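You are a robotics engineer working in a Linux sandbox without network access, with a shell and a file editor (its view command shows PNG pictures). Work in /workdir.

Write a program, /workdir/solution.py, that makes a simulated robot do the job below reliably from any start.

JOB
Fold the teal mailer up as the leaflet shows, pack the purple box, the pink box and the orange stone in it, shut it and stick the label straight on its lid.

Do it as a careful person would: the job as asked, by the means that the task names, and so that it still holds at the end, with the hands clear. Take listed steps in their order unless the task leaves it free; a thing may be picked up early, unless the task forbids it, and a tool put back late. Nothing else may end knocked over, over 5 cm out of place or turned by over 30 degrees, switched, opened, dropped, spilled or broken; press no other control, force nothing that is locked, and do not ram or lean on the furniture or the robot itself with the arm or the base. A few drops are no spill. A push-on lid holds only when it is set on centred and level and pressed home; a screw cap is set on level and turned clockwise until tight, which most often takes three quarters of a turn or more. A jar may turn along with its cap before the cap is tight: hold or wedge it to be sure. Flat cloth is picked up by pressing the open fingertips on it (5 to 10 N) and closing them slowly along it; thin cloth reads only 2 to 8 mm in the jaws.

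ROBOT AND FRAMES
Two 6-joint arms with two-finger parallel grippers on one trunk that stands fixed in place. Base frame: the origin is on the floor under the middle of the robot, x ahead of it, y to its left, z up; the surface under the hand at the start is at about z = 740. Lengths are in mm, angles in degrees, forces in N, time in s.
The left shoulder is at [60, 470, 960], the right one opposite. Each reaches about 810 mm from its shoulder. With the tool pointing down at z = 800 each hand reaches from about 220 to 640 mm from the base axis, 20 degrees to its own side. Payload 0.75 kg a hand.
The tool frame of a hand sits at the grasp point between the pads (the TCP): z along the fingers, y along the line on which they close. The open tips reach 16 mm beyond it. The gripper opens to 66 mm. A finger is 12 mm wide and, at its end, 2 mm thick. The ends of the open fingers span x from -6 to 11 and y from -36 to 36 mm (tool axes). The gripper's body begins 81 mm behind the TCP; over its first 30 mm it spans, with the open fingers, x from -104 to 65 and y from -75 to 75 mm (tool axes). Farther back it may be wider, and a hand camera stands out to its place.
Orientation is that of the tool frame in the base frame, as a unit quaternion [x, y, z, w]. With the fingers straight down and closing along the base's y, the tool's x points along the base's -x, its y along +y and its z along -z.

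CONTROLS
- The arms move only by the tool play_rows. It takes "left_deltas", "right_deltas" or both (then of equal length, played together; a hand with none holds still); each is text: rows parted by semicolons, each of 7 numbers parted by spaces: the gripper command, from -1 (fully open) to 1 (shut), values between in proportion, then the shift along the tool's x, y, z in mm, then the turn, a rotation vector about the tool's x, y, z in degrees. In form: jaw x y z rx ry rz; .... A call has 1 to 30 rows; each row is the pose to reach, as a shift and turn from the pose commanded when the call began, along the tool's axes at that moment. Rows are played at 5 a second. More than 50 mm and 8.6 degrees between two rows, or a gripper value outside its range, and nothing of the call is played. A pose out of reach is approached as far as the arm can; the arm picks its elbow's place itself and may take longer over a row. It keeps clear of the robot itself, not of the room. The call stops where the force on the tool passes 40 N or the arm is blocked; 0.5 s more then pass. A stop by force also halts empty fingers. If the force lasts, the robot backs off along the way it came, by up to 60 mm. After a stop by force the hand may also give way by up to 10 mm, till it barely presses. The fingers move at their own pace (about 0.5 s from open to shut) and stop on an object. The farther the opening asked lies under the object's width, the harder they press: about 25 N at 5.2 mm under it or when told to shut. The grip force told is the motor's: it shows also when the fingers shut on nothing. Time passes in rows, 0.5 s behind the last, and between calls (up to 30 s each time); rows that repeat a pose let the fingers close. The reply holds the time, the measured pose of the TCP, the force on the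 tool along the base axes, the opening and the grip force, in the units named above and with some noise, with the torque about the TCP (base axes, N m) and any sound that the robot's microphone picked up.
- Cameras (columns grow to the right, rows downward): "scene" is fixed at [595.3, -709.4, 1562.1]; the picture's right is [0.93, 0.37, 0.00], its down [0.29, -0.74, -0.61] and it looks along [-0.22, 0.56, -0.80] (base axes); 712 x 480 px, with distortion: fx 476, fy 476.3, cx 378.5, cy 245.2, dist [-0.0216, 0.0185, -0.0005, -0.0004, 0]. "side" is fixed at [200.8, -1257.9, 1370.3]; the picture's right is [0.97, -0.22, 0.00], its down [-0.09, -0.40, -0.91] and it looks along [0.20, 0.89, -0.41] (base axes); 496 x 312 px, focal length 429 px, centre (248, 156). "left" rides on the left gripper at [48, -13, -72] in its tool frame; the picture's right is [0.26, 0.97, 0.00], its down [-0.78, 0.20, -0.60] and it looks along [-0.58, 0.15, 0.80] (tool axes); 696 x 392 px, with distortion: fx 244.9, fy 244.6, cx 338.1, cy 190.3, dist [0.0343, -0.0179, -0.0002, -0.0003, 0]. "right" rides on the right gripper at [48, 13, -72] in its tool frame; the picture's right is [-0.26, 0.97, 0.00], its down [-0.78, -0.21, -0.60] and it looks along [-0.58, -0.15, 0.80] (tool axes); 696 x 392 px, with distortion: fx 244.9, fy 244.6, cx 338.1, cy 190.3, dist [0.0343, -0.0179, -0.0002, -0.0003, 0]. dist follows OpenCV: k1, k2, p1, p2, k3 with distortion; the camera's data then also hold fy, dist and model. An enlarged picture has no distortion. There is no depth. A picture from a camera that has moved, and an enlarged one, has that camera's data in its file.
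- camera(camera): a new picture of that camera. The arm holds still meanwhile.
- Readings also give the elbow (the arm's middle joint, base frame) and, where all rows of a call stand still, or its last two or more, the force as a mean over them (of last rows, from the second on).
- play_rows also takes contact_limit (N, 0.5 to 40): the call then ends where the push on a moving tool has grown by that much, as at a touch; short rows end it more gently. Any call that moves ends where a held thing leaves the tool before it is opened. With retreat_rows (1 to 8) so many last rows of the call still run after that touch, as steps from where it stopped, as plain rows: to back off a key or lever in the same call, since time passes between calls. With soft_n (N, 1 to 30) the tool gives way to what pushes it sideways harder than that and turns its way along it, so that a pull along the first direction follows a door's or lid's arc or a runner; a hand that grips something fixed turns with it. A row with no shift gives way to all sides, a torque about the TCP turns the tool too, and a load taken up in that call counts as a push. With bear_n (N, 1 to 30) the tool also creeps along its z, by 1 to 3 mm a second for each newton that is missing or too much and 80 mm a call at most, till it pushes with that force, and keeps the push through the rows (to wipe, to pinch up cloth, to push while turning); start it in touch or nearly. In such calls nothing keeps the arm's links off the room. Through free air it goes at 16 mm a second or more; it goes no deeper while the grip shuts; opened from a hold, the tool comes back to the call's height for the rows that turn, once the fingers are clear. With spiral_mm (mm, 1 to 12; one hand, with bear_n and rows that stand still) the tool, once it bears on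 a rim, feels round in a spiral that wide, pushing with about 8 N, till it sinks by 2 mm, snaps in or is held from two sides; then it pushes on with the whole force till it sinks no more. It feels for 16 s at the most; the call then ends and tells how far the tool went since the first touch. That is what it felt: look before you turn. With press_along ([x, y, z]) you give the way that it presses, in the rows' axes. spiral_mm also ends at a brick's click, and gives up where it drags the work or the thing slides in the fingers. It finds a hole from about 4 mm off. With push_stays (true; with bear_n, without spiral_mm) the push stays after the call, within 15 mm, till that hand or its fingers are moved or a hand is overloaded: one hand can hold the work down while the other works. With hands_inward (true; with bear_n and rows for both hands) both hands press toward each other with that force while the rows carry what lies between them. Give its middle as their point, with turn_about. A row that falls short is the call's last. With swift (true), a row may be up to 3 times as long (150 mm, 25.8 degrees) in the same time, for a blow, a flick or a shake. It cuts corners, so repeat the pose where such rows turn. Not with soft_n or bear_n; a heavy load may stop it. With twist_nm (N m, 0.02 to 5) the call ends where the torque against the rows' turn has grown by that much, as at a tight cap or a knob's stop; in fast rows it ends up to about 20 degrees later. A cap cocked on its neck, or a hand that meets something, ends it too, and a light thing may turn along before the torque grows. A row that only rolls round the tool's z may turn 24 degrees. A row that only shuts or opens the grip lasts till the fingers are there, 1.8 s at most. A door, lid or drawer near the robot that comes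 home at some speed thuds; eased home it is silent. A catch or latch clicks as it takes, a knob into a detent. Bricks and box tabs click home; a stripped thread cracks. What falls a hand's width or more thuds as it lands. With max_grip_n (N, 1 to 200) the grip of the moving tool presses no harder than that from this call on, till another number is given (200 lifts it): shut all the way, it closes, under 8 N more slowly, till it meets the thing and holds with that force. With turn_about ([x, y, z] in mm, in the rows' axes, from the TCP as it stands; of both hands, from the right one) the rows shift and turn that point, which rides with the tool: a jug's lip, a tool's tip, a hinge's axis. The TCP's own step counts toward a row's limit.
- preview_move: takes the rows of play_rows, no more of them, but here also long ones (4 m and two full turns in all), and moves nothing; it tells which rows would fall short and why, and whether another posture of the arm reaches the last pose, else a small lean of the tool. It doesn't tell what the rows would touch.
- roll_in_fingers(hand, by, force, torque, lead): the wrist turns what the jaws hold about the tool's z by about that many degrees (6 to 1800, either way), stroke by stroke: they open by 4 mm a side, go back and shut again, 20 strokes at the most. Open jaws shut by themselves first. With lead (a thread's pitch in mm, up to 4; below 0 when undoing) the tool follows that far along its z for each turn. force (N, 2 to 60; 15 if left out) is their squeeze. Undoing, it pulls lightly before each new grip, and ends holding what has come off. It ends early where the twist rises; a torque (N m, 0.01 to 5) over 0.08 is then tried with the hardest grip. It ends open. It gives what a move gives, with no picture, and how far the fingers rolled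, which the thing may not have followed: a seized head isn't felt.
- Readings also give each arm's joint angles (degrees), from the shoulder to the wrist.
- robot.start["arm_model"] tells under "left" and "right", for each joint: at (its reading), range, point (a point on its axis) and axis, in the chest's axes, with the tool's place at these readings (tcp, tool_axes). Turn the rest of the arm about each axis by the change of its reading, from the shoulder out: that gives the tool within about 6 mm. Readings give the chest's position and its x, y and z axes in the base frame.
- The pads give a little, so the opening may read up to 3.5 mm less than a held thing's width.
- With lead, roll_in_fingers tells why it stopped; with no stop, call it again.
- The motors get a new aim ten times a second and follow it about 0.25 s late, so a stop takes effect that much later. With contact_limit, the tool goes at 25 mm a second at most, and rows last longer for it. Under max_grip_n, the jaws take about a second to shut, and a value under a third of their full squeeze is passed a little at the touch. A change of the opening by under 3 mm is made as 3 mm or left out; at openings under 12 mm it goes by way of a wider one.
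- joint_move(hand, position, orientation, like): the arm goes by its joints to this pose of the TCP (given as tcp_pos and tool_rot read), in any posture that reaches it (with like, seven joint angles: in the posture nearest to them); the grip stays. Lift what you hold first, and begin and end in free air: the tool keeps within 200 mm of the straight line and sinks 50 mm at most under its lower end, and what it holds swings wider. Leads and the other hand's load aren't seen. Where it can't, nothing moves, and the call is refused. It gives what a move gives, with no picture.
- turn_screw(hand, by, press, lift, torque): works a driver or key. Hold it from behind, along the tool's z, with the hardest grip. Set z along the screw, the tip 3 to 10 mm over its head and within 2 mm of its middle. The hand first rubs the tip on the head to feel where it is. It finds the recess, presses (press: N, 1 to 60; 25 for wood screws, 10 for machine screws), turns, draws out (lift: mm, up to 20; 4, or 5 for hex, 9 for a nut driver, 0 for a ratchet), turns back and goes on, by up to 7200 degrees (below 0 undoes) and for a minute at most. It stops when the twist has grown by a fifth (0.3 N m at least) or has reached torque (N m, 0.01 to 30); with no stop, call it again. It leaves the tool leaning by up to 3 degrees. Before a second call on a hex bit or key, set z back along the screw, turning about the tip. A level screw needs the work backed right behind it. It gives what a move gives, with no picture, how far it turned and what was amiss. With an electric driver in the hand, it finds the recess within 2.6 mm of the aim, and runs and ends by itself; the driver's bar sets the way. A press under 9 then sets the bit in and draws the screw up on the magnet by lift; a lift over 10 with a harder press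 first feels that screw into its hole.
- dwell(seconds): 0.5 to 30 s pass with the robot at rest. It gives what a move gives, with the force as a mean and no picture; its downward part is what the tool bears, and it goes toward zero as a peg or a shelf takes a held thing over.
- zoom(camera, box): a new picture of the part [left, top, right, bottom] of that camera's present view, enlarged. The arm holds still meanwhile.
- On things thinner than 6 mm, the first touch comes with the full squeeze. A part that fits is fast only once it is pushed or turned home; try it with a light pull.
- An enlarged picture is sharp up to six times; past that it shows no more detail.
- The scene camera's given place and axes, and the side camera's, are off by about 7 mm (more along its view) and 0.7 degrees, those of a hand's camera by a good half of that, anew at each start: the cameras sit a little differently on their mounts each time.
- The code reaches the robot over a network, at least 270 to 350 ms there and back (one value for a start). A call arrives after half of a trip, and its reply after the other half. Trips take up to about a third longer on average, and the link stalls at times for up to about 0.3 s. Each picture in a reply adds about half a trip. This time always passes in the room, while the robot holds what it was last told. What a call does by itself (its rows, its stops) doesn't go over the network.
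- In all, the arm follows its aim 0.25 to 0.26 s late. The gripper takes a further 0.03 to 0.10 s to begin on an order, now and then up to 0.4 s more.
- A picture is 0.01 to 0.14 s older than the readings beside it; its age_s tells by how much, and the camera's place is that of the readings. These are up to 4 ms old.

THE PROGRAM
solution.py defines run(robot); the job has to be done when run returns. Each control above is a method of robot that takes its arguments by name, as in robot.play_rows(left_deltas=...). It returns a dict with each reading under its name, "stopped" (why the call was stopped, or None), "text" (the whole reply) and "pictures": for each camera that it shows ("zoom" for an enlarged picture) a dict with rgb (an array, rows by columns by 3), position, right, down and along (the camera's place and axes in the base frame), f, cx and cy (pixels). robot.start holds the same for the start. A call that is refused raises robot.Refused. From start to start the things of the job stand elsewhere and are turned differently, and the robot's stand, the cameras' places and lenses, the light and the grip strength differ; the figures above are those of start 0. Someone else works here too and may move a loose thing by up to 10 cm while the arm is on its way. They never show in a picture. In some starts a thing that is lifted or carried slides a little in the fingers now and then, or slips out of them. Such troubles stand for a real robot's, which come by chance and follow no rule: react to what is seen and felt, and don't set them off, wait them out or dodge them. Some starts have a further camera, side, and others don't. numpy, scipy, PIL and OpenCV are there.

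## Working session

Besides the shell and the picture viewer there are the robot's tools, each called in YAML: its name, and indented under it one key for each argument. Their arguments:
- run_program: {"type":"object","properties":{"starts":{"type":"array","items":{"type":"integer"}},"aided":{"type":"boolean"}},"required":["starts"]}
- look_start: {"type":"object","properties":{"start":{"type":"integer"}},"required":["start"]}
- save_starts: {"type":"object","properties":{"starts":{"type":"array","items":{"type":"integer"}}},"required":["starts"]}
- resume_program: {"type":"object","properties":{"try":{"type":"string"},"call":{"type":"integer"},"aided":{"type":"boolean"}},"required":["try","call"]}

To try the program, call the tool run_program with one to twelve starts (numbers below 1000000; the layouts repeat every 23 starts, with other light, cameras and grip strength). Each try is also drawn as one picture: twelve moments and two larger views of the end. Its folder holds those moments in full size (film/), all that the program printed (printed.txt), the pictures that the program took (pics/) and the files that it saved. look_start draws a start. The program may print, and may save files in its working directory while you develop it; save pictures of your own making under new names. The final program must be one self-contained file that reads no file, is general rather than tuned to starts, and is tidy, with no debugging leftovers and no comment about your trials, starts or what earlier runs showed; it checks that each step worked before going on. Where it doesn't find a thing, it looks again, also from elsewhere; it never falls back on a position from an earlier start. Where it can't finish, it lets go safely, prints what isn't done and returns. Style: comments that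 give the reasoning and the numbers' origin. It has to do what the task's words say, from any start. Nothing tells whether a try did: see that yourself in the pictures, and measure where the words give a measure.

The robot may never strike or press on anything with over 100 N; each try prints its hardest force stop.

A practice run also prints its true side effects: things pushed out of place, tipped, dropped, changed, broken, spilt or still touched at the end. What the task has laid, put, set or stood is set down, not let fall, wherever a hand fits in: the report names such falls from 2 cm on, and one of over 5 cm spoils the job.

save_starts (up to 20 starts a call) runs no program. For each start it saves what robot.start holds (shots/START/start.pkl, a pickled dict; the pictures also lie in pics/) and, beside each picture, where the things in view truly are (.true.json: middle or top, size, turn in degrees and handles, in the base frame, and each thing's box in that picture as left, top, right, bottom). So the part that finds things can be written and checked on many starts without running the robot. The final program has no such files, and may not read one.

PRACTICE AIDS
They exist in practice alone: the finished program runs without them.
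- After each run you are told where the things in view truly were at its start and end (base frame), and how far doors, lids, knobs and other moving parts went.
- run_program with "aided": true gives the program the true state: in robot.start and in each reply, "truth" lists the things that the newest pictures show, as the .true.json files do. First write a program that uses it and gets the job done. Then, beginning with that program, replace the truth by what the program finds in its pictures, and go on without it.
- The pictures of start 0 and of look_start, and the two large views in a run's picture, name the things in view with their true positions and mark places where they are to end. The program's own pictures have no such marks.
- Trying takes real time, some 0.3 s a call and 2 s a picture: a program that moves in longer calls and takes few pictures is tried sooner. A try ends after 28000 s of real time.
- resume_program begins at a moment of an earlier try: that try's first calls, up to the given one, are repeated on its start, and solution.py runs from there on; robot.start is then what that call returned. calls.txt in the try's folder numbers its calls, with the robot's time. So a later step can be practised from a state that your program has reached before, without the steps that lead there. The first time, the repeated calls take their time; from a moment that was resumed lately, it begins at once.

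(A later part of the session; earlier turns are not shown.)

View /workdir/m.png

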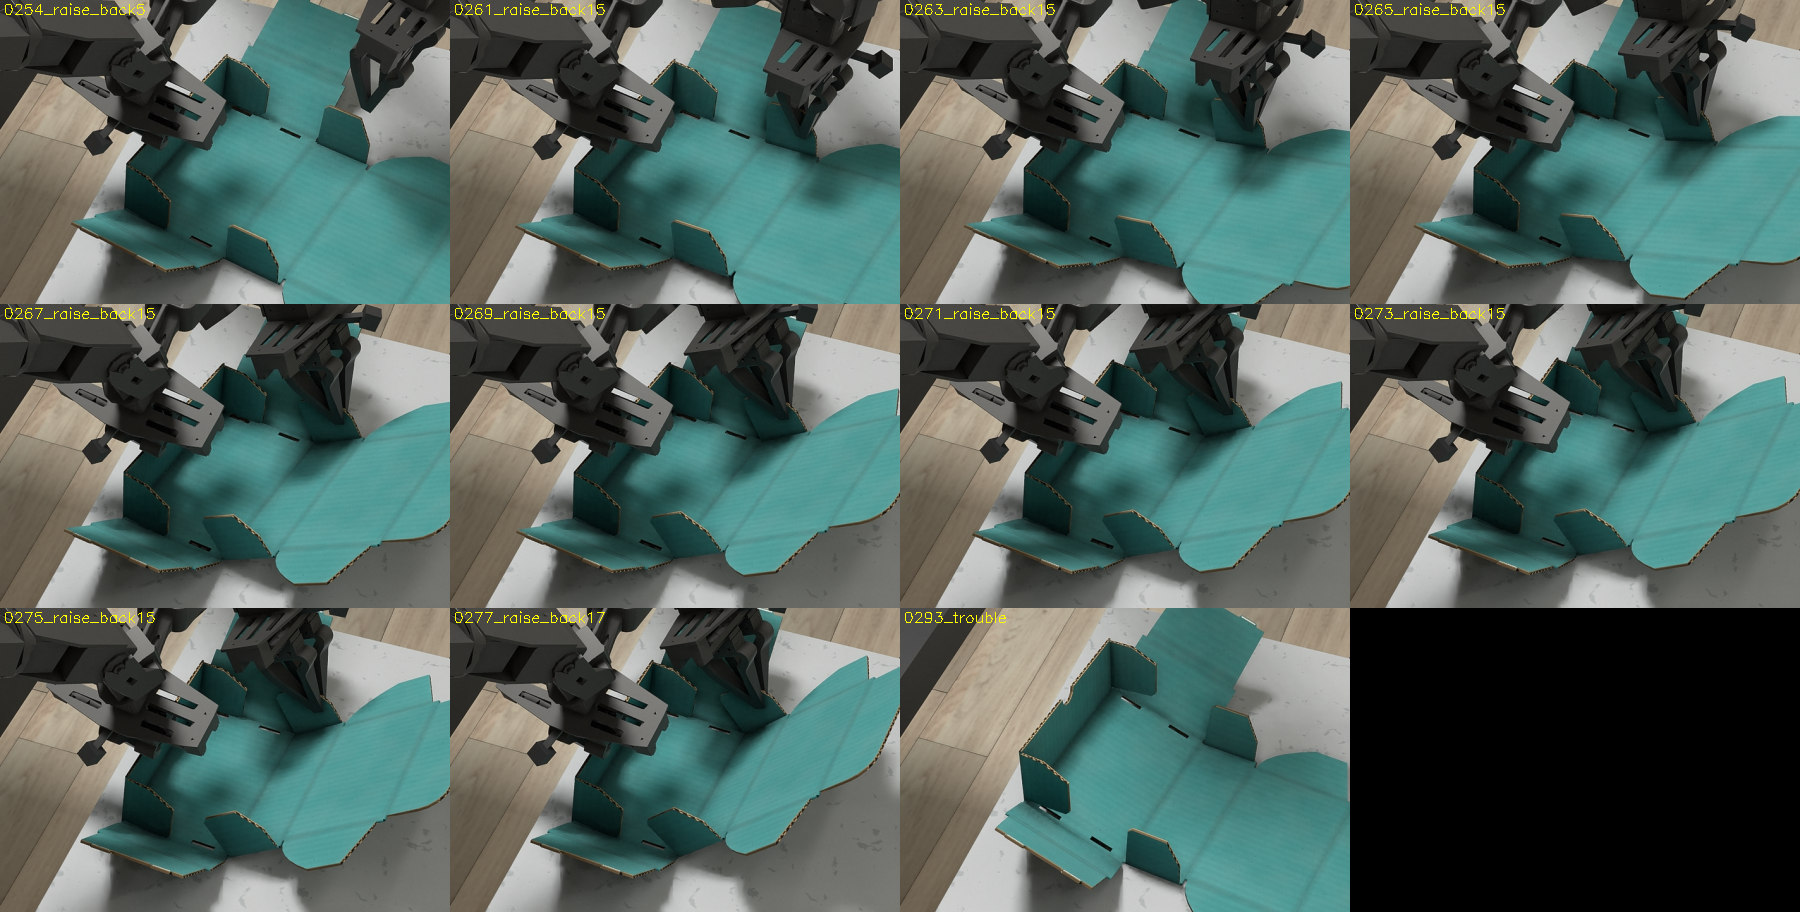

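```bash
cd /workdir && wc -l src/*.py && cat src/h_fold.py
```

```text
   352 src/a_base.py
   345 src/b_see.py
   164 src/b_things.py
    85 src/c_cal.py
   249 src/d_shape.py
   134 src/e_survey.py
   158 src/f_goods.py
   164 src/g_carry.py
   498 src/h_fold.py
   153 src/i_lid.py
   119 src/j_label.py
    85 src/k_job.py
   175 src/z_dev.py
  2681 total


# ---------------------------------------------------------------- folding the tray

# How far each crease is bent so that it springs back to where it is wanted: the ears upright, the sides
# half way up, the wings just past square. The front wall goes no farther, as its ears then meet the sides.
PEAKS = {"front": 142, "front ear": 163, "back ear": 170, "outer": 82, "wing": 172}
PROP = vec(45, 0, -89)      # the middle of the camera's housing where it faces the fingertips, from these
RAKED = 7                   # from this angle on, a fingertip gets under an edge


def peak_of(name):
    return PEAKS.get(name) or PEAKS[name[:-2]]


def rest_after(peak):
    """The angle that a crease springs back to, as measured on the ears and walls."""
    return 0.56 * (peak - 6.5)


def rest_of(name):
    """Where a panel should stand once it is creased. A side's other two creases take 10 degrees of its bend."""
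    return rest_after(peak_of(name) - 10 * ("outer" in name))


def swung(mailer, name):
    """The mailer at some moments while this crease is bent."""
    return [mailer.folded({name: a}) for a in np.linspace(mailer.angles[name], peak_of(name), 8)]


def all_points(stations):
    return np.vstack([np.vstack(hand_points(station)) for station in stations])


class Edge:
    """A free edge of the flat blank: the panel that folds, a point of its crease, the way out, and how far the edge is."""

    def __init__(self, mailer, name, along):
        _, crease, out, _ = PANELS[name]
        self.aside = abs(along) * (name == "front")
        self.length = {"front": 57.4, "outer": 121.9}.get(name.split(" ")[0], 49.5)
        self.width = 182 if name == "front" else 54
        # The angle at which a finger is set under it. A flat edge is lifted for that, so there is height to spare.
        self.start = max(mailer.angles[name], np.degrees((13 if mailer.angles[name] >= RAKED else 17) / self.length))
        self.crease, self.out = mailer.at(*(crease + along * np.abs(cross(out, UP)))), mailer.axes @ out

    def way(self, angle):
        return self.out * cosd(angle) + UP * sind(angle)

    def at(self, radius, angle, off=0.0):
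        """A point off the panel's outer face."""
        return self.crease + UP * CARD / 2 + radius * self.way(angle) + (CARD / 2 + off) * self.way(angle - 90)


def edges(mailer, name):
    """Places to work on a panel's edge: the middle of an ear's straight end, both sides of the front wall's notch."""
    return [Edge(mailer, name, along) for along in ((-65, -42, -20, 20, 42, 65) if name == "front" else (75,) if "ear" in name else (-25, 0, 25))]


def rake_stations(edge, slant, roll, tilt):
    def grip(opening, rise):
        """The outer tip on the table just beyond the edge, and the inner one this far above the card."""
        R = leaning(edge.out, np.degrees(np.arcsin((CARD + rise) / opening)), slant, roll)
        outer = edge.at(edge.length + 4.5, 0) + UP * low_corner(R)
        return outer - R[:, 1] * np.sign(R[:, 1] @ edge.out) * opening / 2, R, jaw_for(opening)

    start, tip_up = grip(66, 0.3), turned(cross(edge.out, UP) * tilt)
    closing = [grip(66 - 3.2 * k, rise) for k, rise in enumerate((-0.5, -0.9, -1.2, -1.5, -1.7, -1.9), 1)]
    tip, R, jaw = closing[3]
    return [raised(start, 45), start] + closing + [(edge.crease + tip_up @ (tip - edge.crease), tip_up @ R, jaw)]


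def sweep_stations(edge, peak, R, opening):
    outward = R[:, 1] * np.sign(R[:, 1] @ edge.out)
    finger = np.degrees(np.arctan2(-R[2, 2], -R[:, 2] @ edge.out))
    lowest = TABLE + 2 + low_corner(R)

    def station(angle):
        """The edge lies on the outer finger's pad, until the panel stands steeper than the finger and its tip takes over."""
        if angle >= finger:
            tip = edge.at(edge.length - 14, angle)
        else:
            tip = edge.at(edge.length, angle)
            tip = tip + R[:, 2] * min((tip[2] - lowest) / -R[2, 2], np.interp(angle - edge.start, [15, 45], [11, 14]))
        return tip - outward * opening / 2, R, jaw_for(opening)

    arc = [station(a) for a in np.linspace(edge.start, peak, int(abs(peak - edge.start) * edge.length / 500) + 2)]
    # The finger comes down 10 mm beyond where the edge would be if it lay flat.
    outside = (arc[0][0] + edge.out * (10 + opening / 2 * (outward @ -edge.out) + (edge.at(edge.length, 0) - arc[0][0]) @ edge.out),) + arc[0][1:]
    return [raised(outside, 50), outside] + arc


def sweep_ways(mailer, name):
    for edge, lean, slant, roll in itertools.product(edges(mailer, name), (30, 20), (0, -15, 15, -30, 30), (0, 180)):
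        # A flat edge is only just caught by a steep finger, and tends to slide off it.
        yield ((30 - lean) * (0.5 if mailer.angles[name] >= RAKED else 2) + abs(slant) / 5 + edge.aside / 6,
               sweep_stations(edge, peak_of(name), leaning(edge.out, lean, slant, roll), 50 if lean == 30 else 66))


def front_ways(mailer, angle=82):
    """Ways to hold the front wall, nearly upright: left to itself it sinks back a little each time that it is held."""
    for cost, stations in pinch_ways(mailer, "front"):
        yield cost, stations + [carried(stations[1], "front", mailer, mailer.folded({"front": angle}))]


def hoisted(mailer, station, spot):
    """The station of a hand that holds the blank, once it has tipped it about the flap's end till the spot is 28 mm up."""
    hinge = mailer.at(0, 264, 0)
    Q = turned(mailer.axes[:, 0] * np.degrees(28 / (mailer.local(spot)[1] - 264)))
    return hinge + Q @ (station[0] - hinge), Q @ station[1], SHUT


def touching(mailer, name, spot, R):
    """The station at which the shut fingers, with their tips over this spot, just touch the panel's outer face."""
    Q, t = mailer.frames()[name]
    local = np.vstack([FINGER.points, FINGER.points * (1, -1, 1)]) @ R.T @ Q + (*spot, 0)
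    depth = local[inside(PANELS[name][3], local[:, :2]), 2].max()
    return t + Q @ vec(*spot, -CARD / 2 - depth), R, SHUT


def ear_ways(mailer, name):
    """Ways to push an ear of the upright front wall round with the shut fingers."""
    s = TAGS[name[-1]]
    shapes = [mailer.folded({name: a}) for a in np.linspace(mailer.angles[name] - 25, peak_of(name), 14)]
    for lean, slant, roll in itertools.product((0, 12, 24), (0, -10), range(0, 360, 45)):
        arc = [touching(shape, name, (s * 130, -80), leaning(s * mailer.axes[:, 0], lean, s * slant, roll)) for shape in shapes]
        yield lean / 3 + abs(slant) / 3, [raised(arc[0], 50)] + arc


def rising(mailer, tag):
    """The mailer at some moments while the back wall is swung up by this ear."""
    name, start = "back ear " + tag, mailer.angles["back"]
    return [mailer.folded({"back": start + f * (89 - start), name: mailer.angles[name] * (1 - f) + 88 * f}) for f in np.linspace(0, 1, 11)]


def bend_ways(mailer, tag):
    """Ways to pinch a back ear and swing the back wall up by it. The hand turns with the ear as far as it
    can lean; from there on the ear turns between the pads, about a point 10 mm from their ends."""
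    name, start, shapes = "back ear " + tag, mailer.angles["back"], rising(mailer, tag)
    lids = [card_points(shape, ["back", *branch("lid")]) for shape in (shapes[0], shapes[-1])]
    front_ear = card_points(mailer, ["front ear " + tag])

    def station(shape, lean, roll):
        normal = shape.frames()[name][0][:, 2]
        R = tool_axes(np.cross(normal, np.cross(normal, turned(mailer.axes[:, 0] * lean) @ UP)), normal) @ about_z(roll)
        return shape.on(name, TAGS[tag] * 118, 94) + 10 * R[:, 2], R, SHUT

    for first, last, roll in itertools.product(range(-20, 41, 10), (30, 35, 40, 45), (0, 180)):
        if 0 <= last - first <= max(89 - start, 0):
            arc = [station(shape, min(first + shape.angles["back"] - start, last), roll) for shape in shapes]
            grip = backed(arc[0], 0, jaw_for(36))
            # At the end the hand leans in the gap between the upright lid and the front ear.
            if min(hand_distance(grip, lids[0]), hand_distance(arc[-1], lids[1]), hand_distance(arc[-1], front_ear) + 5) >= 8:
                yield max(0, 55 - start - last + first) / 2, [backed(grip, 55), grip] + arc[1:]


def brace_ways(mailer, tag, more):
    """Ways to bring the half raised back wall upright such that the hand's camera ends up just outside
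    the front wall's brim. That one hand then holds both walls."""
    name = "back ear " + tag
    braced = mailer.folded({"back": 87, "front": 86 + more, name: 88})
    brim = braced.on("front", braced.local(braced.on(name, TAGS[tag] * 106, 80))[0], -110, -CARD / 2)
    for lean in (45, 48, 42):
        R = tool_axes(mailer.axes[:, 1] * sind(lean) - UP * cosd(lean), -mailer.axes[:, 0])
        arc = [carried((brim - R @ PROP, R), name, braced, shape) for shape in rising(mailer, tag)]
        grip = backed(arc[0], 0, jaw_for(36))
        yield abs(lean - 45), [backed(grip, 55), grip] + arc[1:]


def roll_stations(mailer, tag, slant, lean, roll):
    """The inner fingertip pushes the side up, over and down inside; the outer one comes down behind the wall.

    The hand keeps 8 mm in front of the middle, where the slanted fingers fit in between the walls."""
    s = TAGS[tag]
    out = s * mailer.axes[:, 0]

    def inner_tip(total, lean, depth=0):
        """The inner pad's end and the tool's axes, with the side's end folded over by total."""
        R = leaning(out, lean, s * slant)
        top = min(0.72 * total, 88)
        normal = out * cosd(total) + UP * sind(total)
        x, z = HALF_X - 7 * sind(top) - 43 * sind(total), 59.5 + 7 * cosd(top) + 43 * cosd(total)
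        reach = (4.85 + 0.35 * depth) * abs(R[:, 0] @ normal) + (2.2 + 0.39 * depth) * max(0, R[:, 1] @ normal)
        return mailer.at(s * x, -8, z) + normal * (CARD / 2 + reach), R

    def station(pad, R, opening):
        return pad + R[:, 1] * opening / 2, R @ about_z(roll), jaw_for(opening)

    def to_side(pad, R, spare):
        return station(pad, R, min(66, (95 + spare - s * mailer.local(pad)[0]) / (R[:, 1] @ out)))

    # At first the side's edge rides on the finger's back, 14 mm from its end.
    pad, R = inner_tip(0, lean, 14)
    pad = pad - out * 14 * sind(lean)
    stations = [station(pad + 122 * (out * cosd(a) + UP * (sind(a) - 1)), R, 20) for a in np.linspace(mailer.angles["outer " + tag] - 6, 90, 6)]
    stations += [station(*inner_tip(total, lean), opening) for total, opening in ((20, 45), (40, 66), (60, 66), (80, 66), (94, 66))]
    for total, spare in ((115, 8), (130, 1), (140, 0), (152, 0), (162, 0)):
        stations.append(to_side(*inner_tip(total, np.interp(total, [130, 162], [lean, 4])), spare))
    # Rocking the shut jaws lifts the tabs over the floor and brings them over their slots.
    stations += [(mailer.at(s * 90, -8, z), leaning(out, lean, s * slant, roll), SHUT) for lean, z in ((4, 20), (8, 20), (-4, 20), (-4, 10))]
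    return [raised(stations[0], 50)] + stations


def roll_ways(mailer, tag):
    for slant, lean, roll in itertools.product((16, 10, 24), (12, 4, 20), (0, 180)):
        yield abs(slant - 16) / 4 + abs(lean - 12) / 4, roll_stations(mailer, tag, slant, lean, roll)


def rolled(mailer, tag):
    return mailer.folded({"front": 88, **{name: 90 for name in side_panels(tag)}})


def seat_ways(mailer, tag, along):
    s = TAGS[tag]
    for turn, slant, roll in itertools.product((90, 60, 120), (8, 16), (0, 180)):
        station = (mailer.at(s * 87.5, along, 62), leaning(s * mailer.axes[:, 0], 0, s * slant, s * turn + roll), SHUT)
        yield abs(turn - 90) / 10 + slant / 8, [raised(station, 40), station]


class Folder(Mover):
    prop_offset = 0.0        # how much farther in the front wall is to be propped than the hand's measures suggest

    # ------------------------------------------------------------ creasing

    def rake_ways(self, mailer, name):
        edge, = edges(mailer, name)
        if self.on_table(edge.at(edge.length, 0)) > 14:
            for slant, roll, tilt in itertools.product((0, -10, 10, -20, 20, -30, 30), (0, 180), (38, 31)):
                yield abs(slant) * 0.8 + (38 - tilt), rake_stations(edge, slant, roll, tilt)

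    def rake(self, side, name, stations):
        """Pinch a flat ear between a fingertip at its edge and one pressing beyond its crease, and tip it up.

        Only an ear is short enough for that: on a wall the inner tip would wedge itself in the crease."""
        arm, (edge,) = self.arms[side], edges(self.mailer, name)
        _, start, *closing, end = stations
        swing = turn_of(end[1] @ closing[3][1].T)
        self.approach(side, stations)
        self.go(side, [raised(start, 7), start, arm.pushing(start, -3 * UP)], step=5, free=False)
        # The hand levels out as the jaws close, until the inner tip drags the edge against the outer one.
        # Friction alone then lifts the edge: under 10 N it slips on the pad, over that it rides off the tip.
        for station in closing:
            self.go(side, [arm.pushing(station, -19 * UP - 2.5 * edge.out)] * 2, free=False, max_grip_n=10)
            if arm.opening > 33 * (1 - station[2]) + 0.8 and self.reply[side + "_gripper_force"] > 7:
                break
        hinge = edge.crease + edge.out * (4.5 + min(edge.length - arm.opening, 0)) + UP * CARD
        turns = [turned(unit(swing) * a) for a in np.r_[0, 0, 2, np.linspace(7, np.linalg.norm(swing), 6)]]
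        path = [(hinge + Q @ (station[0] - hinge), Q @ station[1], jaw_for(arm.opening - 9)) for Q in turns]
        self.go(side, [arm.pushing(s, -19 * UP) for s in path], turn=8, free=False)
        # The inner tip stays down until the outer one has swung clear of the edge.
        leave = [arm.pushing(s[:2] + (OPEN,), -2 * UP) for s in path[:4:-1]]
        self.go(side, leave + [raised(backed(path[5], 0, OPEN), h) for h in (6, 50)], turn=8, free=False, max_grip_n=200)
        self.mailer = self.mailer.folded({name: rest_after(np.linalg.norm(swing) - 4.5)})
        self.locate(name)
        if self.mailer.angles[name] < RAKED:
            raise Trouble(f"the edge of the {name} has not come up")

    def press_ways(self, side, mailer):
        home = unit((self.arms[side].points[1] - mailer.at(0, 0, 0)) * (1, 1, 0))
        leans = [(home, 10)] + [(about_z(heading) @ home, lean) for heading in (0, -35, 35) for lean in (25, 40)]
        for x, y, (out, lean), roll in itertools.product((-65, -35, 0, 35, 65), (-20, 31), leans, (0, 90, -90)):
            station = (mailer.at(x, y, CARD + 1), leaning(out, lean, 0, roll), SHUT)
            yield abs(lean - 25) / 5 + abs(x) / 5, [raised(station, 70), station]

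    def hoist_under(self, side, stations, holder):
        """Get a finger under an edge that lies flat, while the holder lifts the blank."""
        held = self.arms[holder].tip() + (SHUT,)
        self.go(holder, [hoisted(self.mailer, held, stations[1][0])], step=12, free=False)
        self.go(side, stations[1:2], step=15)
        self.go(side, stations[2:3], step=6, free=False)
        self.go(holder, [held], step=8, free=False)

    def sweep(self, side, name, stations):
        """Push a panel over with the finger that is under its edge. A crease takes about 1 N for each 60 mm of its length."""
        edge = edges(self.mailer, name)[0]
        angles = np.linspace(edge.start, peak_of(name), len(stations) - 2)
        arc = [self.arms[side].pushing(s, -edge.out * edge.width / 60) for s in stations[2:]]
        self.go(side, arc[:1], step=4, free=False)
        self.go(side, arc[1:], step=12, free=False)
        rest = rest_of(name)
        back = [s for s, a in zip(arc, angles) if a > rest - 600 / edge.length][::-1]
        clear = (back[-1][0] + 22 * edge.way(rest),) + back[-1][1:]
        self.go(side, back[1:] + [clear, raised(clear, 40)], step=15)

    def push_round(self, side, name, stations, start):
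        """Push a panel round along an arc that begins at this angle, and go back with it to where it comes to rest."""
        arc = stations[1:]
        self.go(side, arc[:1], step=15)
        self.go(side, arc[1:], step=10, free=False)
        back = [s for s, a in zip(arc, np.linspace(start, peak_of(name), len(arc))) if a > rest_of(name) - 28][::-1]
        self.go(side, back + [backed(back[-1], 50)], step=15)

    def plan_crease(self, mailer, name, side):
        """This hand bends a crease. The other pinches an upright panel, presses on the floor, or does both in turn."""
        def hoisting(holds):
            return [(cost, hold + [hoisted(mailer, hold[-1], edges(mailer, name)[0].crease)] * ("front ear" not in name)) for cost, hold in holds]

        ways, holder, shapes = list((ear_ways if "front ear" in name else sweep_ways)(mailer, name)), other_side(side), swung(mailer, name)
        if name != "front" and mailer.angles["front"] > 55:
            cost, _, work, pinch = self.pair(side, ways, branch(name), hoisting(front_ways(mailer)), ["front"], shapes)
            return cost, side, work, pinch and pinch[:3], None
        cost, _, work, press = self.pair(side, ways, branch(name), self.press_ways(holder, mailer), [], shapes)
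        if work is None or mailer.angles[name] >= RAKED:
            return cost, side, work, None, press
        more, pinch = cheapest(self.best(holder, hoisting(holds), self.around(holder, [*touched, *GOODS], [mailer], work[:3]))
                               for touched, holds in handles(mailer))[:2]
        return cost + more, side, work, pinch and pinch[:2], press

    def crease(self, name):
        """Bend a crease so far that the panel stays up."""
        if self.mailer.angles[name] > rest_of(name) - 10:
            return
        side, work, pinch, press = self.staged(lambda mailer: cheapest(self.plan_crease(mailer, name, side) for side in SIDES),
                                               f"fold the {name}", 65 if name == "front" else 50)
        holder = other_side(side)
        self.clear(all_points(work))
        self.approach(side, work)
        if pinch:
            self.take_hold(holder, *pinch[:2])
            self.go(holder, pinch[2:], free=False)
        if pinch and "front ear" not in name:
            self.hoist_under(side, work, holder)
        if pinch and press:
            self.let_go(holder)
        if press:
            # The table's friction has to take up the push, which grows with the length of the crease.
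            edge = edges(self.mailer, name)[0]
            self.press(holder, press, edge.out * edge.width / 80 - UP * (13 + edge.width / 36))
        else:
            self.bear_down(holder, 10)
        if not pinch:
            self.go(side, work[1:2], step=15, settle=True)
        if "front ear" in name:
            self.push_round(side, name, work, self.mailer.angles[name] - 25)
        else:
            self.sweep(side, name, work)
        self.mailer = self.mailer.folded({name: rest_of(name)})
        (self.lift_off if press else self.let_go)(holder)
        self.locate(name)
        if self.mailer.angles[name] < rest_of(name) - 10:
            raise Trouble(f"the {name} has not stayed up")

    def make_handle(self):
        """Fold up a back ear, by which the blank can then be lifted and pulled along."""
        plans = []
        for name in ("back ear L", "back ear R"):
            if self.mailer.angles[name] >= RAKED:
                return self.crease(name)
            cost, side, stations = self.either(self.rake_ways(self.mailer, name), GOODS)
            plans.append((cost + min(self.plan_crease(self.mailer.folded({name: 15}), name, s)[0] for s in SIDES), side, name, stations))
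        cost, side, name, stations = cheapest(plans)
        if np.isinf(cost):
            raise Trouble("the hands cannot get at either back ear")
        self.clear(all_points(stations))
        self.rake(side, name, stations)
        self.crease(name)

    # ------------------------------------------------------------ raising the back wall, rolling the sides

    def plan_raise(self, mailer, side, ways, touched=()):
        """This hand raises the back wall. The other holds the front wall, so that the blank stays where it is."""
        tag = TAG_OF[side]
        return self.pair(side, ways, [*branch("back"), "front ear " + tag, *touched], front_ways(mailer, 92), ["front"], rising(mailer, tag)[::3])

    def plan_roll(self, mailer, side, others):
        tag = TAG_OF[side]
        return self.best(side, roll_ways(mailer, tag), self.around(side, [*side_panels(tag), "front", *GOODS], [mailer], others))

    def plan_wall(self, mailer, side, ways, others):
        return self.best(side, ways, self.around(side, side_panels(TAG_OF[side]), [mailer], others))

    def plan_tray(self, mailer, holder):
        """This hand's bracing of both walls, with the cost of rolling both sides after that."""
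        total, _, work, pinch = self.plan_raise(mailer, holder, brace_ways(mailer, TAG_OF[holder], self.prop_offset), ["front"])
        mailer, held = mailer.folded({"back": 88, "front": 86}), (work or [])[-1:]
        for side in (other_side(holder), holder):
            if total < np.inf:
                total += self.plan_roll(mailer, side, held)[0]
                mailer = rolled(mailer, TAG_OF[side])
                cost, stations = self.plan_wall(mailer, side, wall_ways(mailer, TAG_OF[side]), held)
                total, held = total + cost + self.plan_wall(mailer, side, seat_ways(mailer, TAG_OF[side], -20), held)[0], (stations or [])[-1:]
        return total, holder, work, pinch

    def raise_back(self, side, work, pinch):
        """Swing the back wall up by an ear, while the other hand holds the front wall."""
        arm, helper = self.arms[side], other_side(side)
        self.approach(side, work)
        self.take_hold(helper, *pinch[:2])
        self.go(helper, pinch[2:], free=False)
        self.bear_down(helper, 12)
        self.take_hold(side, *work[:2])
        # The crease takes some 3 N along the arc, the ear's turning in the pads as much again. Once the hand is
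        # in front of the crease, pressing down helps, and keeps the floor on the table.
        turning = sum(np.linalg.norm(turn_of(s[1].T @ work[-1][1])) > 1 for s in work[1:])
        angles = np.linspace(self.mailer.angles["back"], 89, len(work) - 1)[1:]
        along = np.interp(angles, [45, 55, 80, 89], [3, 6, 6, 3] if turning < len(angles) else [0, 1, 1, 0])
        arc = [arm.pushing(s, force * unit(s[0] - before[0]) - UP * np.interp(a, [40, 85], [0, 10]))
               for before, s, a, force in zip(work[1:], work[2:], angles, along)]
        self.go(side, arc[:turning], turn=5, free=False)
        if arc[turning:]:
            self.go(side, arc[turning:] + arc[-1:] * 3, step=4, free=False, max_grip_n=12)

    def bend_back(self):
        """Crease the back wall, after which it stays half way up."""
        if self.mailer.angles["back"] > 35:
            return
        side, work, pinch = self.staged(lambda mailer: cheapest(self.plan_raise(mailer, side, bend_ways(mailer, TAG_OF[side])) for side in SIDES),
                                        "bend the back wall", 50)
        self.raise_back(side, work, pinch)
        self.mailer = self.mailer.folded({"back": 90})
        self.ease_back(side)

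    def ease_back(self, side):
        """Let go of the upright back wall, and then of the front wall."""
        self.let_go(side)
        self.let_go(other_side(side))
        self.mailer = self.mailer.folded({"back": rest_after(90)})
        self.locate("back")
        if self.mailer.angles["back"] <= 35:
            raise Trouble("the back wall has not stayed up")

    def brace(self, side, work, pinch):
        """Hold both walls upright with one hand. The back wall has to be just short of that, or the sides catch on the lid's wings."""
        arm = self.arms[side]
        self.raise_back(side, work, pinch)
        self.bear_down(side, 14)
        self.let_go(other_side(side))
        self.mailer = self.mailer.folded({"back": 89, "front": 84})
        for _ in range(4):
            self.locate("back", "front", sides=[other_side(side)])
            back, front = self.mailer.angles["back"], self.mailer.angles["front"]
            if back + front < 168:
                break
            if 85 < back < 90 and front > 83:
                return
            goal = self.mailer.folded({"back": 87, "front": back + front - 87})
            self.go(side, [carried(arm.aim(), "back", self.mailer, goal)] * 2, turn=2, free=False)
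            self.mailer = goal
        raise Trouble("the walls do not stay upright")

    def roll(self, side):
        """Roll a side over the ears and press its tabs home, while the other hand holds the tray."""
        arm, tag, holder = self.arms[side], TAG_OF[side], [self.station(other_side(side))]
        stations = self.plan_roll(self.mailer, side, holder)[1]
        if stations is None:
            raise Trouble(f"the {side} hand has no room to roll the side")
        self.clicks = 0
        self.travel(side, stations[0])
        self.go(side, stations[1:2], step=15)
        self.go(side, stations[2:-4], step=7, free=False)
        for station in stations[-4:-1]:
            self.go(side, [arm.pushing(station, -6 * UP)] * 4, turn=3, free=False, max_grip_n=200)
        if not 6 < arm.opening < 11:
            raise Trouble(f"the {side} side has not closed over the ears")
        # Eased, the jaws slide down the wall and drag the tabs into their slots.
        self.go(side, [arm.pushing(stations[-1], -14 * UP)] * 4, step=3, free=False, max_grip_n=8)
        self.let_go(side)
        self.mailer = rolled(self.mailer, tag)
        for along, force in ((-20, 20), (10, 25), (-20, 30)):
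            stations = self.plan_wall(self.mailer, side, seat_ways(self.mailer, tag, along), holder)[1]
            if stations:
                above, station = stations
                self.travel(side, above)
                self.go(side, [raised(station, 8)], settle=True)
                self.go(side, [station] + [arm.pushing(station, -f * UP) for f in (force / 2, force, force)], step=5, free=False)
                self.go(side, [station, above], step=10, free=False)
            if self.clicks >= 2:
                return
        raise Trouble(f"the tabs of the {side} side have not clicked home")

    def hold_wall(self, side):
        stations = self.plan_wall(self.mailer, side, wall_ways(self.mailer, TAG_OF[side]), [self.station(other_side(side))])[1]
        if stations is None:
            raise Trouble(f"the {side} hand has no room to hold the tray")
        self.take_hold(side, *stations, 12)
        self.bear_down(side, 10)

    def locked_sides(self):
        return [side for side in SIDES if self.mailer.angles["inner " + TAG_OF[side]] > 75]

    def build_tray(self):
        """The back wall has to be held until one side is locked over its ear."""
        if not self.locked_sides():
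            self.bend_back()
            holder, work, pinch = self.staged(lambda mailer: cheapest(self.plan_tray(mailer, side) for side in SIDES), "raise the walls", 75)
            self.brace(holder, work, pinch)
            self.roll(other_side(holder))
            self.hold_wall(other_side(holder))
            self.let_go(holder)
        elif len(self.locked_sides()) == 1:
            self.hold_wall(*self.locked_sides())
        else:
            return
        holder, = self.locked_sides()
        self.locate(sides=[other_side(holder)])
        self.roll(other_side(holder))
        self.let_go(holder)
        self.locate()
```

```bash
cd /workdir && cat src/g_carry.py
```

```text
# ---------------------------------------------------------------- holding and moving the mailer

TAGS = {"L": -1, "R": 1}
TAG_OF = {"left": "L", "right": "R"}
PIVOT = vec(0, 55, 0)        # the middle of the flat blank


def side_panels(tag):
    """All that makes up a finished side wall."""
    return branch("outer " + tag) + ["front ear " + tag, "back ear " + tag]


def carried(station, name, before, after):
    """The station of a hand that holds this panel, once the mailer has moved or folded."""
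    (R, t), (Q, u) = before.frames()[name], after.frames()[name]
    return u + Q @ R.T @ (station[0] - t), Q @ R.T @ station[1], SHUT


def pinch_ways(mailer, name):
    """Ways to take an upright panel from above, 18 mm under its top edge, with the pads in its plane."""
    Q = mailer.frames()[name][0]
    normal, down = Q[:, 2], -Q @ PANELS[name][2]
    spots = [(x, -92) for x in (-60, -28, 28, 60)] if name == "front" else [(TAGS[name[-1]] * 122, 80)]
    for spot, slant, roll in itertools.product(spots, (0, -15, 15, -30, 30), (0, 180)):
        station = (mailer.on(name, *spot), turned(normal * slant) @ tool_axes(down, normal) @ about_z(roll), jaw_for(40))
        yield abs(slant) / 8, [backed(station, 55), station]


def wall_ways(mailer, tag):
    """Ways to take a finished side wall from above."""
    s = TAGS[tag]
    for along, slant, roll in itertools.product((-10, -25), (16, 8, 24), (0, 180)):
        station = (mailer.at(s * 90, along, 36), leaning(s * mailer.axes[:, 0], 0, s * slant, roll), jaw_for(40))
        yield abs(slant - 16) / 4 + abs(along) / 10, [backed(station, 55), station]


def handles(mailer):
    """What the mailer can be pulled along by: the panels that the hand touches there, and the ways to take hold."""
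    if mailer.angles["lid"] > 45:
        return []
    walls = [(side_panels(tag), wall_ways(mailer, tag)) for tag in TAGS if mailer.angles["inner " + tag] > 75]
    return walls or [([name], pinch_ways(mailer, name)) for name in ("front", "back ear L", "back ear R") if mailer.angles[name] > 55]


def routes(start, goal):
    """Ways to slide the mailer, shortest first: straight, or by way of a spot where it turns. Yields the mailer at every 15 mm."""
    first, last, turn = start.at(*PIVOT)[:2], goal.at(*PIVOT)[:2], wrap(goal.yaw - start.yaw)
    found = []
    for swing in (turn, turn - 360 * np.sign(turn)):
        found.append([(*first, 0), (*last, swing)])
        for x, y, early, late in itertools.product(range(380, 540, 30), range(-120, 300, 30), (0, 0.3), (1, 0.7)):
            found.append([(*first, 0), (x, y, early * swing), (x, y, late * swing), (*last, swing)])

    def lengths(corners):
        return np.linalg.norm(np.diff(corners, axis=0) * (1, 1, 3), axis=1)      # a degree moves the blank's rim by some 3 mm

    for corners in sorted(found, key=lambda corners: lengths(corners).sum()):
        marks = np.r_[0, np.cumsum(lengths(corners) + 1e-6)]
        places = np.column_stack([np.interp(np.linspace(0, marks[-1], int(marks[-1] / 15) + 2), marks, c) for c in np.transpose(corners)])
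        yield [start.copy(x=x - dx, y=y - dy, yaw=start.yaw + swing) for x, y, swing in places for dx, dy, _ in [about_z(start.yaw + swing) @ PIVOT]]


class Mover(Porter):
    def take_hold(self, side, above, station, thickest=6):
        """Pinch card. One layer reads about 2 mm in the jaws, a finished side wall 9."""
        self.travel(side, above)
        self.go(side, [station], step=15, settle=True)
        self.go(side, [station[:2] + (SHUT,)] * 4, max_grip_n=200)
        if not 1.0 < self.arms[side].opening < thickest:
            raise Trouble(f"the {side} hand has not got hold of the card")

    def bear_down(self, side, force):
        """The arms give 4 mm for each newton sideways, so a hand holds the mailer by pressing it on the table."""
        arm = self.arms[side]
        self.go(side, [arm.pushing(arm.tip() + (arm.jaw,), -force * UP)], step=5, free=False)

    def let_go(self, side, distance=55):
        station = self.arms[side].tip() + (SHUT,)
        self.go(side, [station] + [backed(station, 0, jaw_for(40))] * 2 + [backed(station, distance, jaw_for(40))], step=20)

    def press(self, side, stations, force=-15 * UP):
        above, station = stations
        self.travel(side, above)
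        self.go(side, [raised(station, 8)])
        self.go(side, [station, self.arms[side].pushing(station, force)], step=4, free=False)

    def lift_off(self, side):
        tip, R = self.arms[side].tip()
        self.go(side, [(tip, R), (tip + UP * 80, R)], free=False)

    def leeway(self, mailer):
        """How far the mailer stays from what must not be moved, and from tipping off the table."""
        points = card_points(mailer)
        fixed = [thing.solid.distance(points).min() for name, thing in self.things.items() if name not in GOODS]
        return min(plate_distance(points), self.on_table(mailer.at(0, 30, 0)) - 50, *fixed)

    def route(self, goal):
        ends = min(self.leeway(self.mailer), self.leeway(goal)) - 3
        for wanted in (min(25, ends), min(10, ends)):
            for route in routes(self.mailer, goal):
                if all(self.leeway(mailer) > wanted for mailer in some(route, 7) + route):
                    return route
        raise Trouble("there is no room to move the mailer")

    def plan_leg(self, side, route):
        """The hold with which this hand gets the mailer farthest along the route."""
        start, ways = route[0], []
        for touched, holds in handles(start):
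            for cost, (above, grip) in self.rank(side, holds, self.around(side, [*touched, *GOODS], others=[]), 20):
                path = [(mailer.at(*start.local(grip[0])), about_z(mailer.yaw - start.yaw) @ grip[1], SHUT) for mailer in route[1:]]
                ways += [(cost + 8 * (len(path) - end) + 30 * (end < len(path)), [above, grip] + path[:end]) for end in range(1, len(path) + 1)]
        cost, stations = self.best(side, ways, self.around(side, [*PANELS, *GOODS], others=[]))
        return cost, side, stations

    def carry(self, goal):
        """Slide the mailer to the goal, changing hands as often as the wrists need."""
        for _ in range(6):
            route = self.route(goal)
            _, side, stations = cheapest(self.plan_leg(side, route) for side in SIDES)
            if stations is None:
                raise Trouble("the hands get no hold of the mailer")
            self.clear(np.vstack([card_points(mailer) for mailer in route]))
            above, grip, *path = stations
            self.approach(side, stations)
            self.take_hold(side, above, grip, 12)
            self.go(side, [raised(station[:2], 6) for station in [grip] + path] + path[-1:], step=15, turn=5, free=False)
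            self.mailer = route[len(path)]
            self.let_go(side)
            self.locate()
            if np.hypot(goal.x - self.mailer.x, goal.y - self.mailer.y) + 3 * abs(wrap(goal.yaw - self.mailer.yaw)) < 20:
                return
        raise Trouble("the mailer does not get to where it is wanted")

    def better_place(self, plan, cost):
        """A place where the plan costs so much less than here that the move is worth it, or None."""
        places = []
        for x, y, yaw in itertools.product((355, 380, 405, 430), range(-90, 240, 30), (-78, -90, -102)):
            place = self.mailer.copy(x=x, y=y, yaw=yaw)
            leeway = self.leeway(place)
            if leeway > 10 and self.on_table(card_points(place, ["floor"])) > 5:
                # Off the middle, the farther arm reaches best when the lid is turned a little its way.
                places.append((abs(x - WORKPLACE.x) / 5 + abs(y - WORKPLACE.y) / 12 + abs(yaw + 90 + y / 15) / 1.2 + max(0, 60 - leeway) / 3, place))
        found = []
        for prior, place in sorted(places, key=lambda p: p[0]):
            total = prior + plan(place)[0]
            if np.isfinite(total):
                found.append((total, place))
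            if len(found) >= 8:
                break
        total, place = cheapest(found)[:2]
        return place if total + 15 < cost else None

    def staged(self, plan, purpose, easy=1000):
        """A plan's outcome, less its cost. Unless it is easy where the mailer lies, the mailer is first slid to a better place."""
        found = plan(self.mailer)
        goal = self.better_place(plan, found[0]) if found[0] > easy and handles(self.mailer) else None
        if goal:
            self.carry(goal)
            found = plan(self.mailer)
        if np.isinf(found[0]):
            raise Trouble(f"the hands have no room to {purpose}")
        return found[1:]
```

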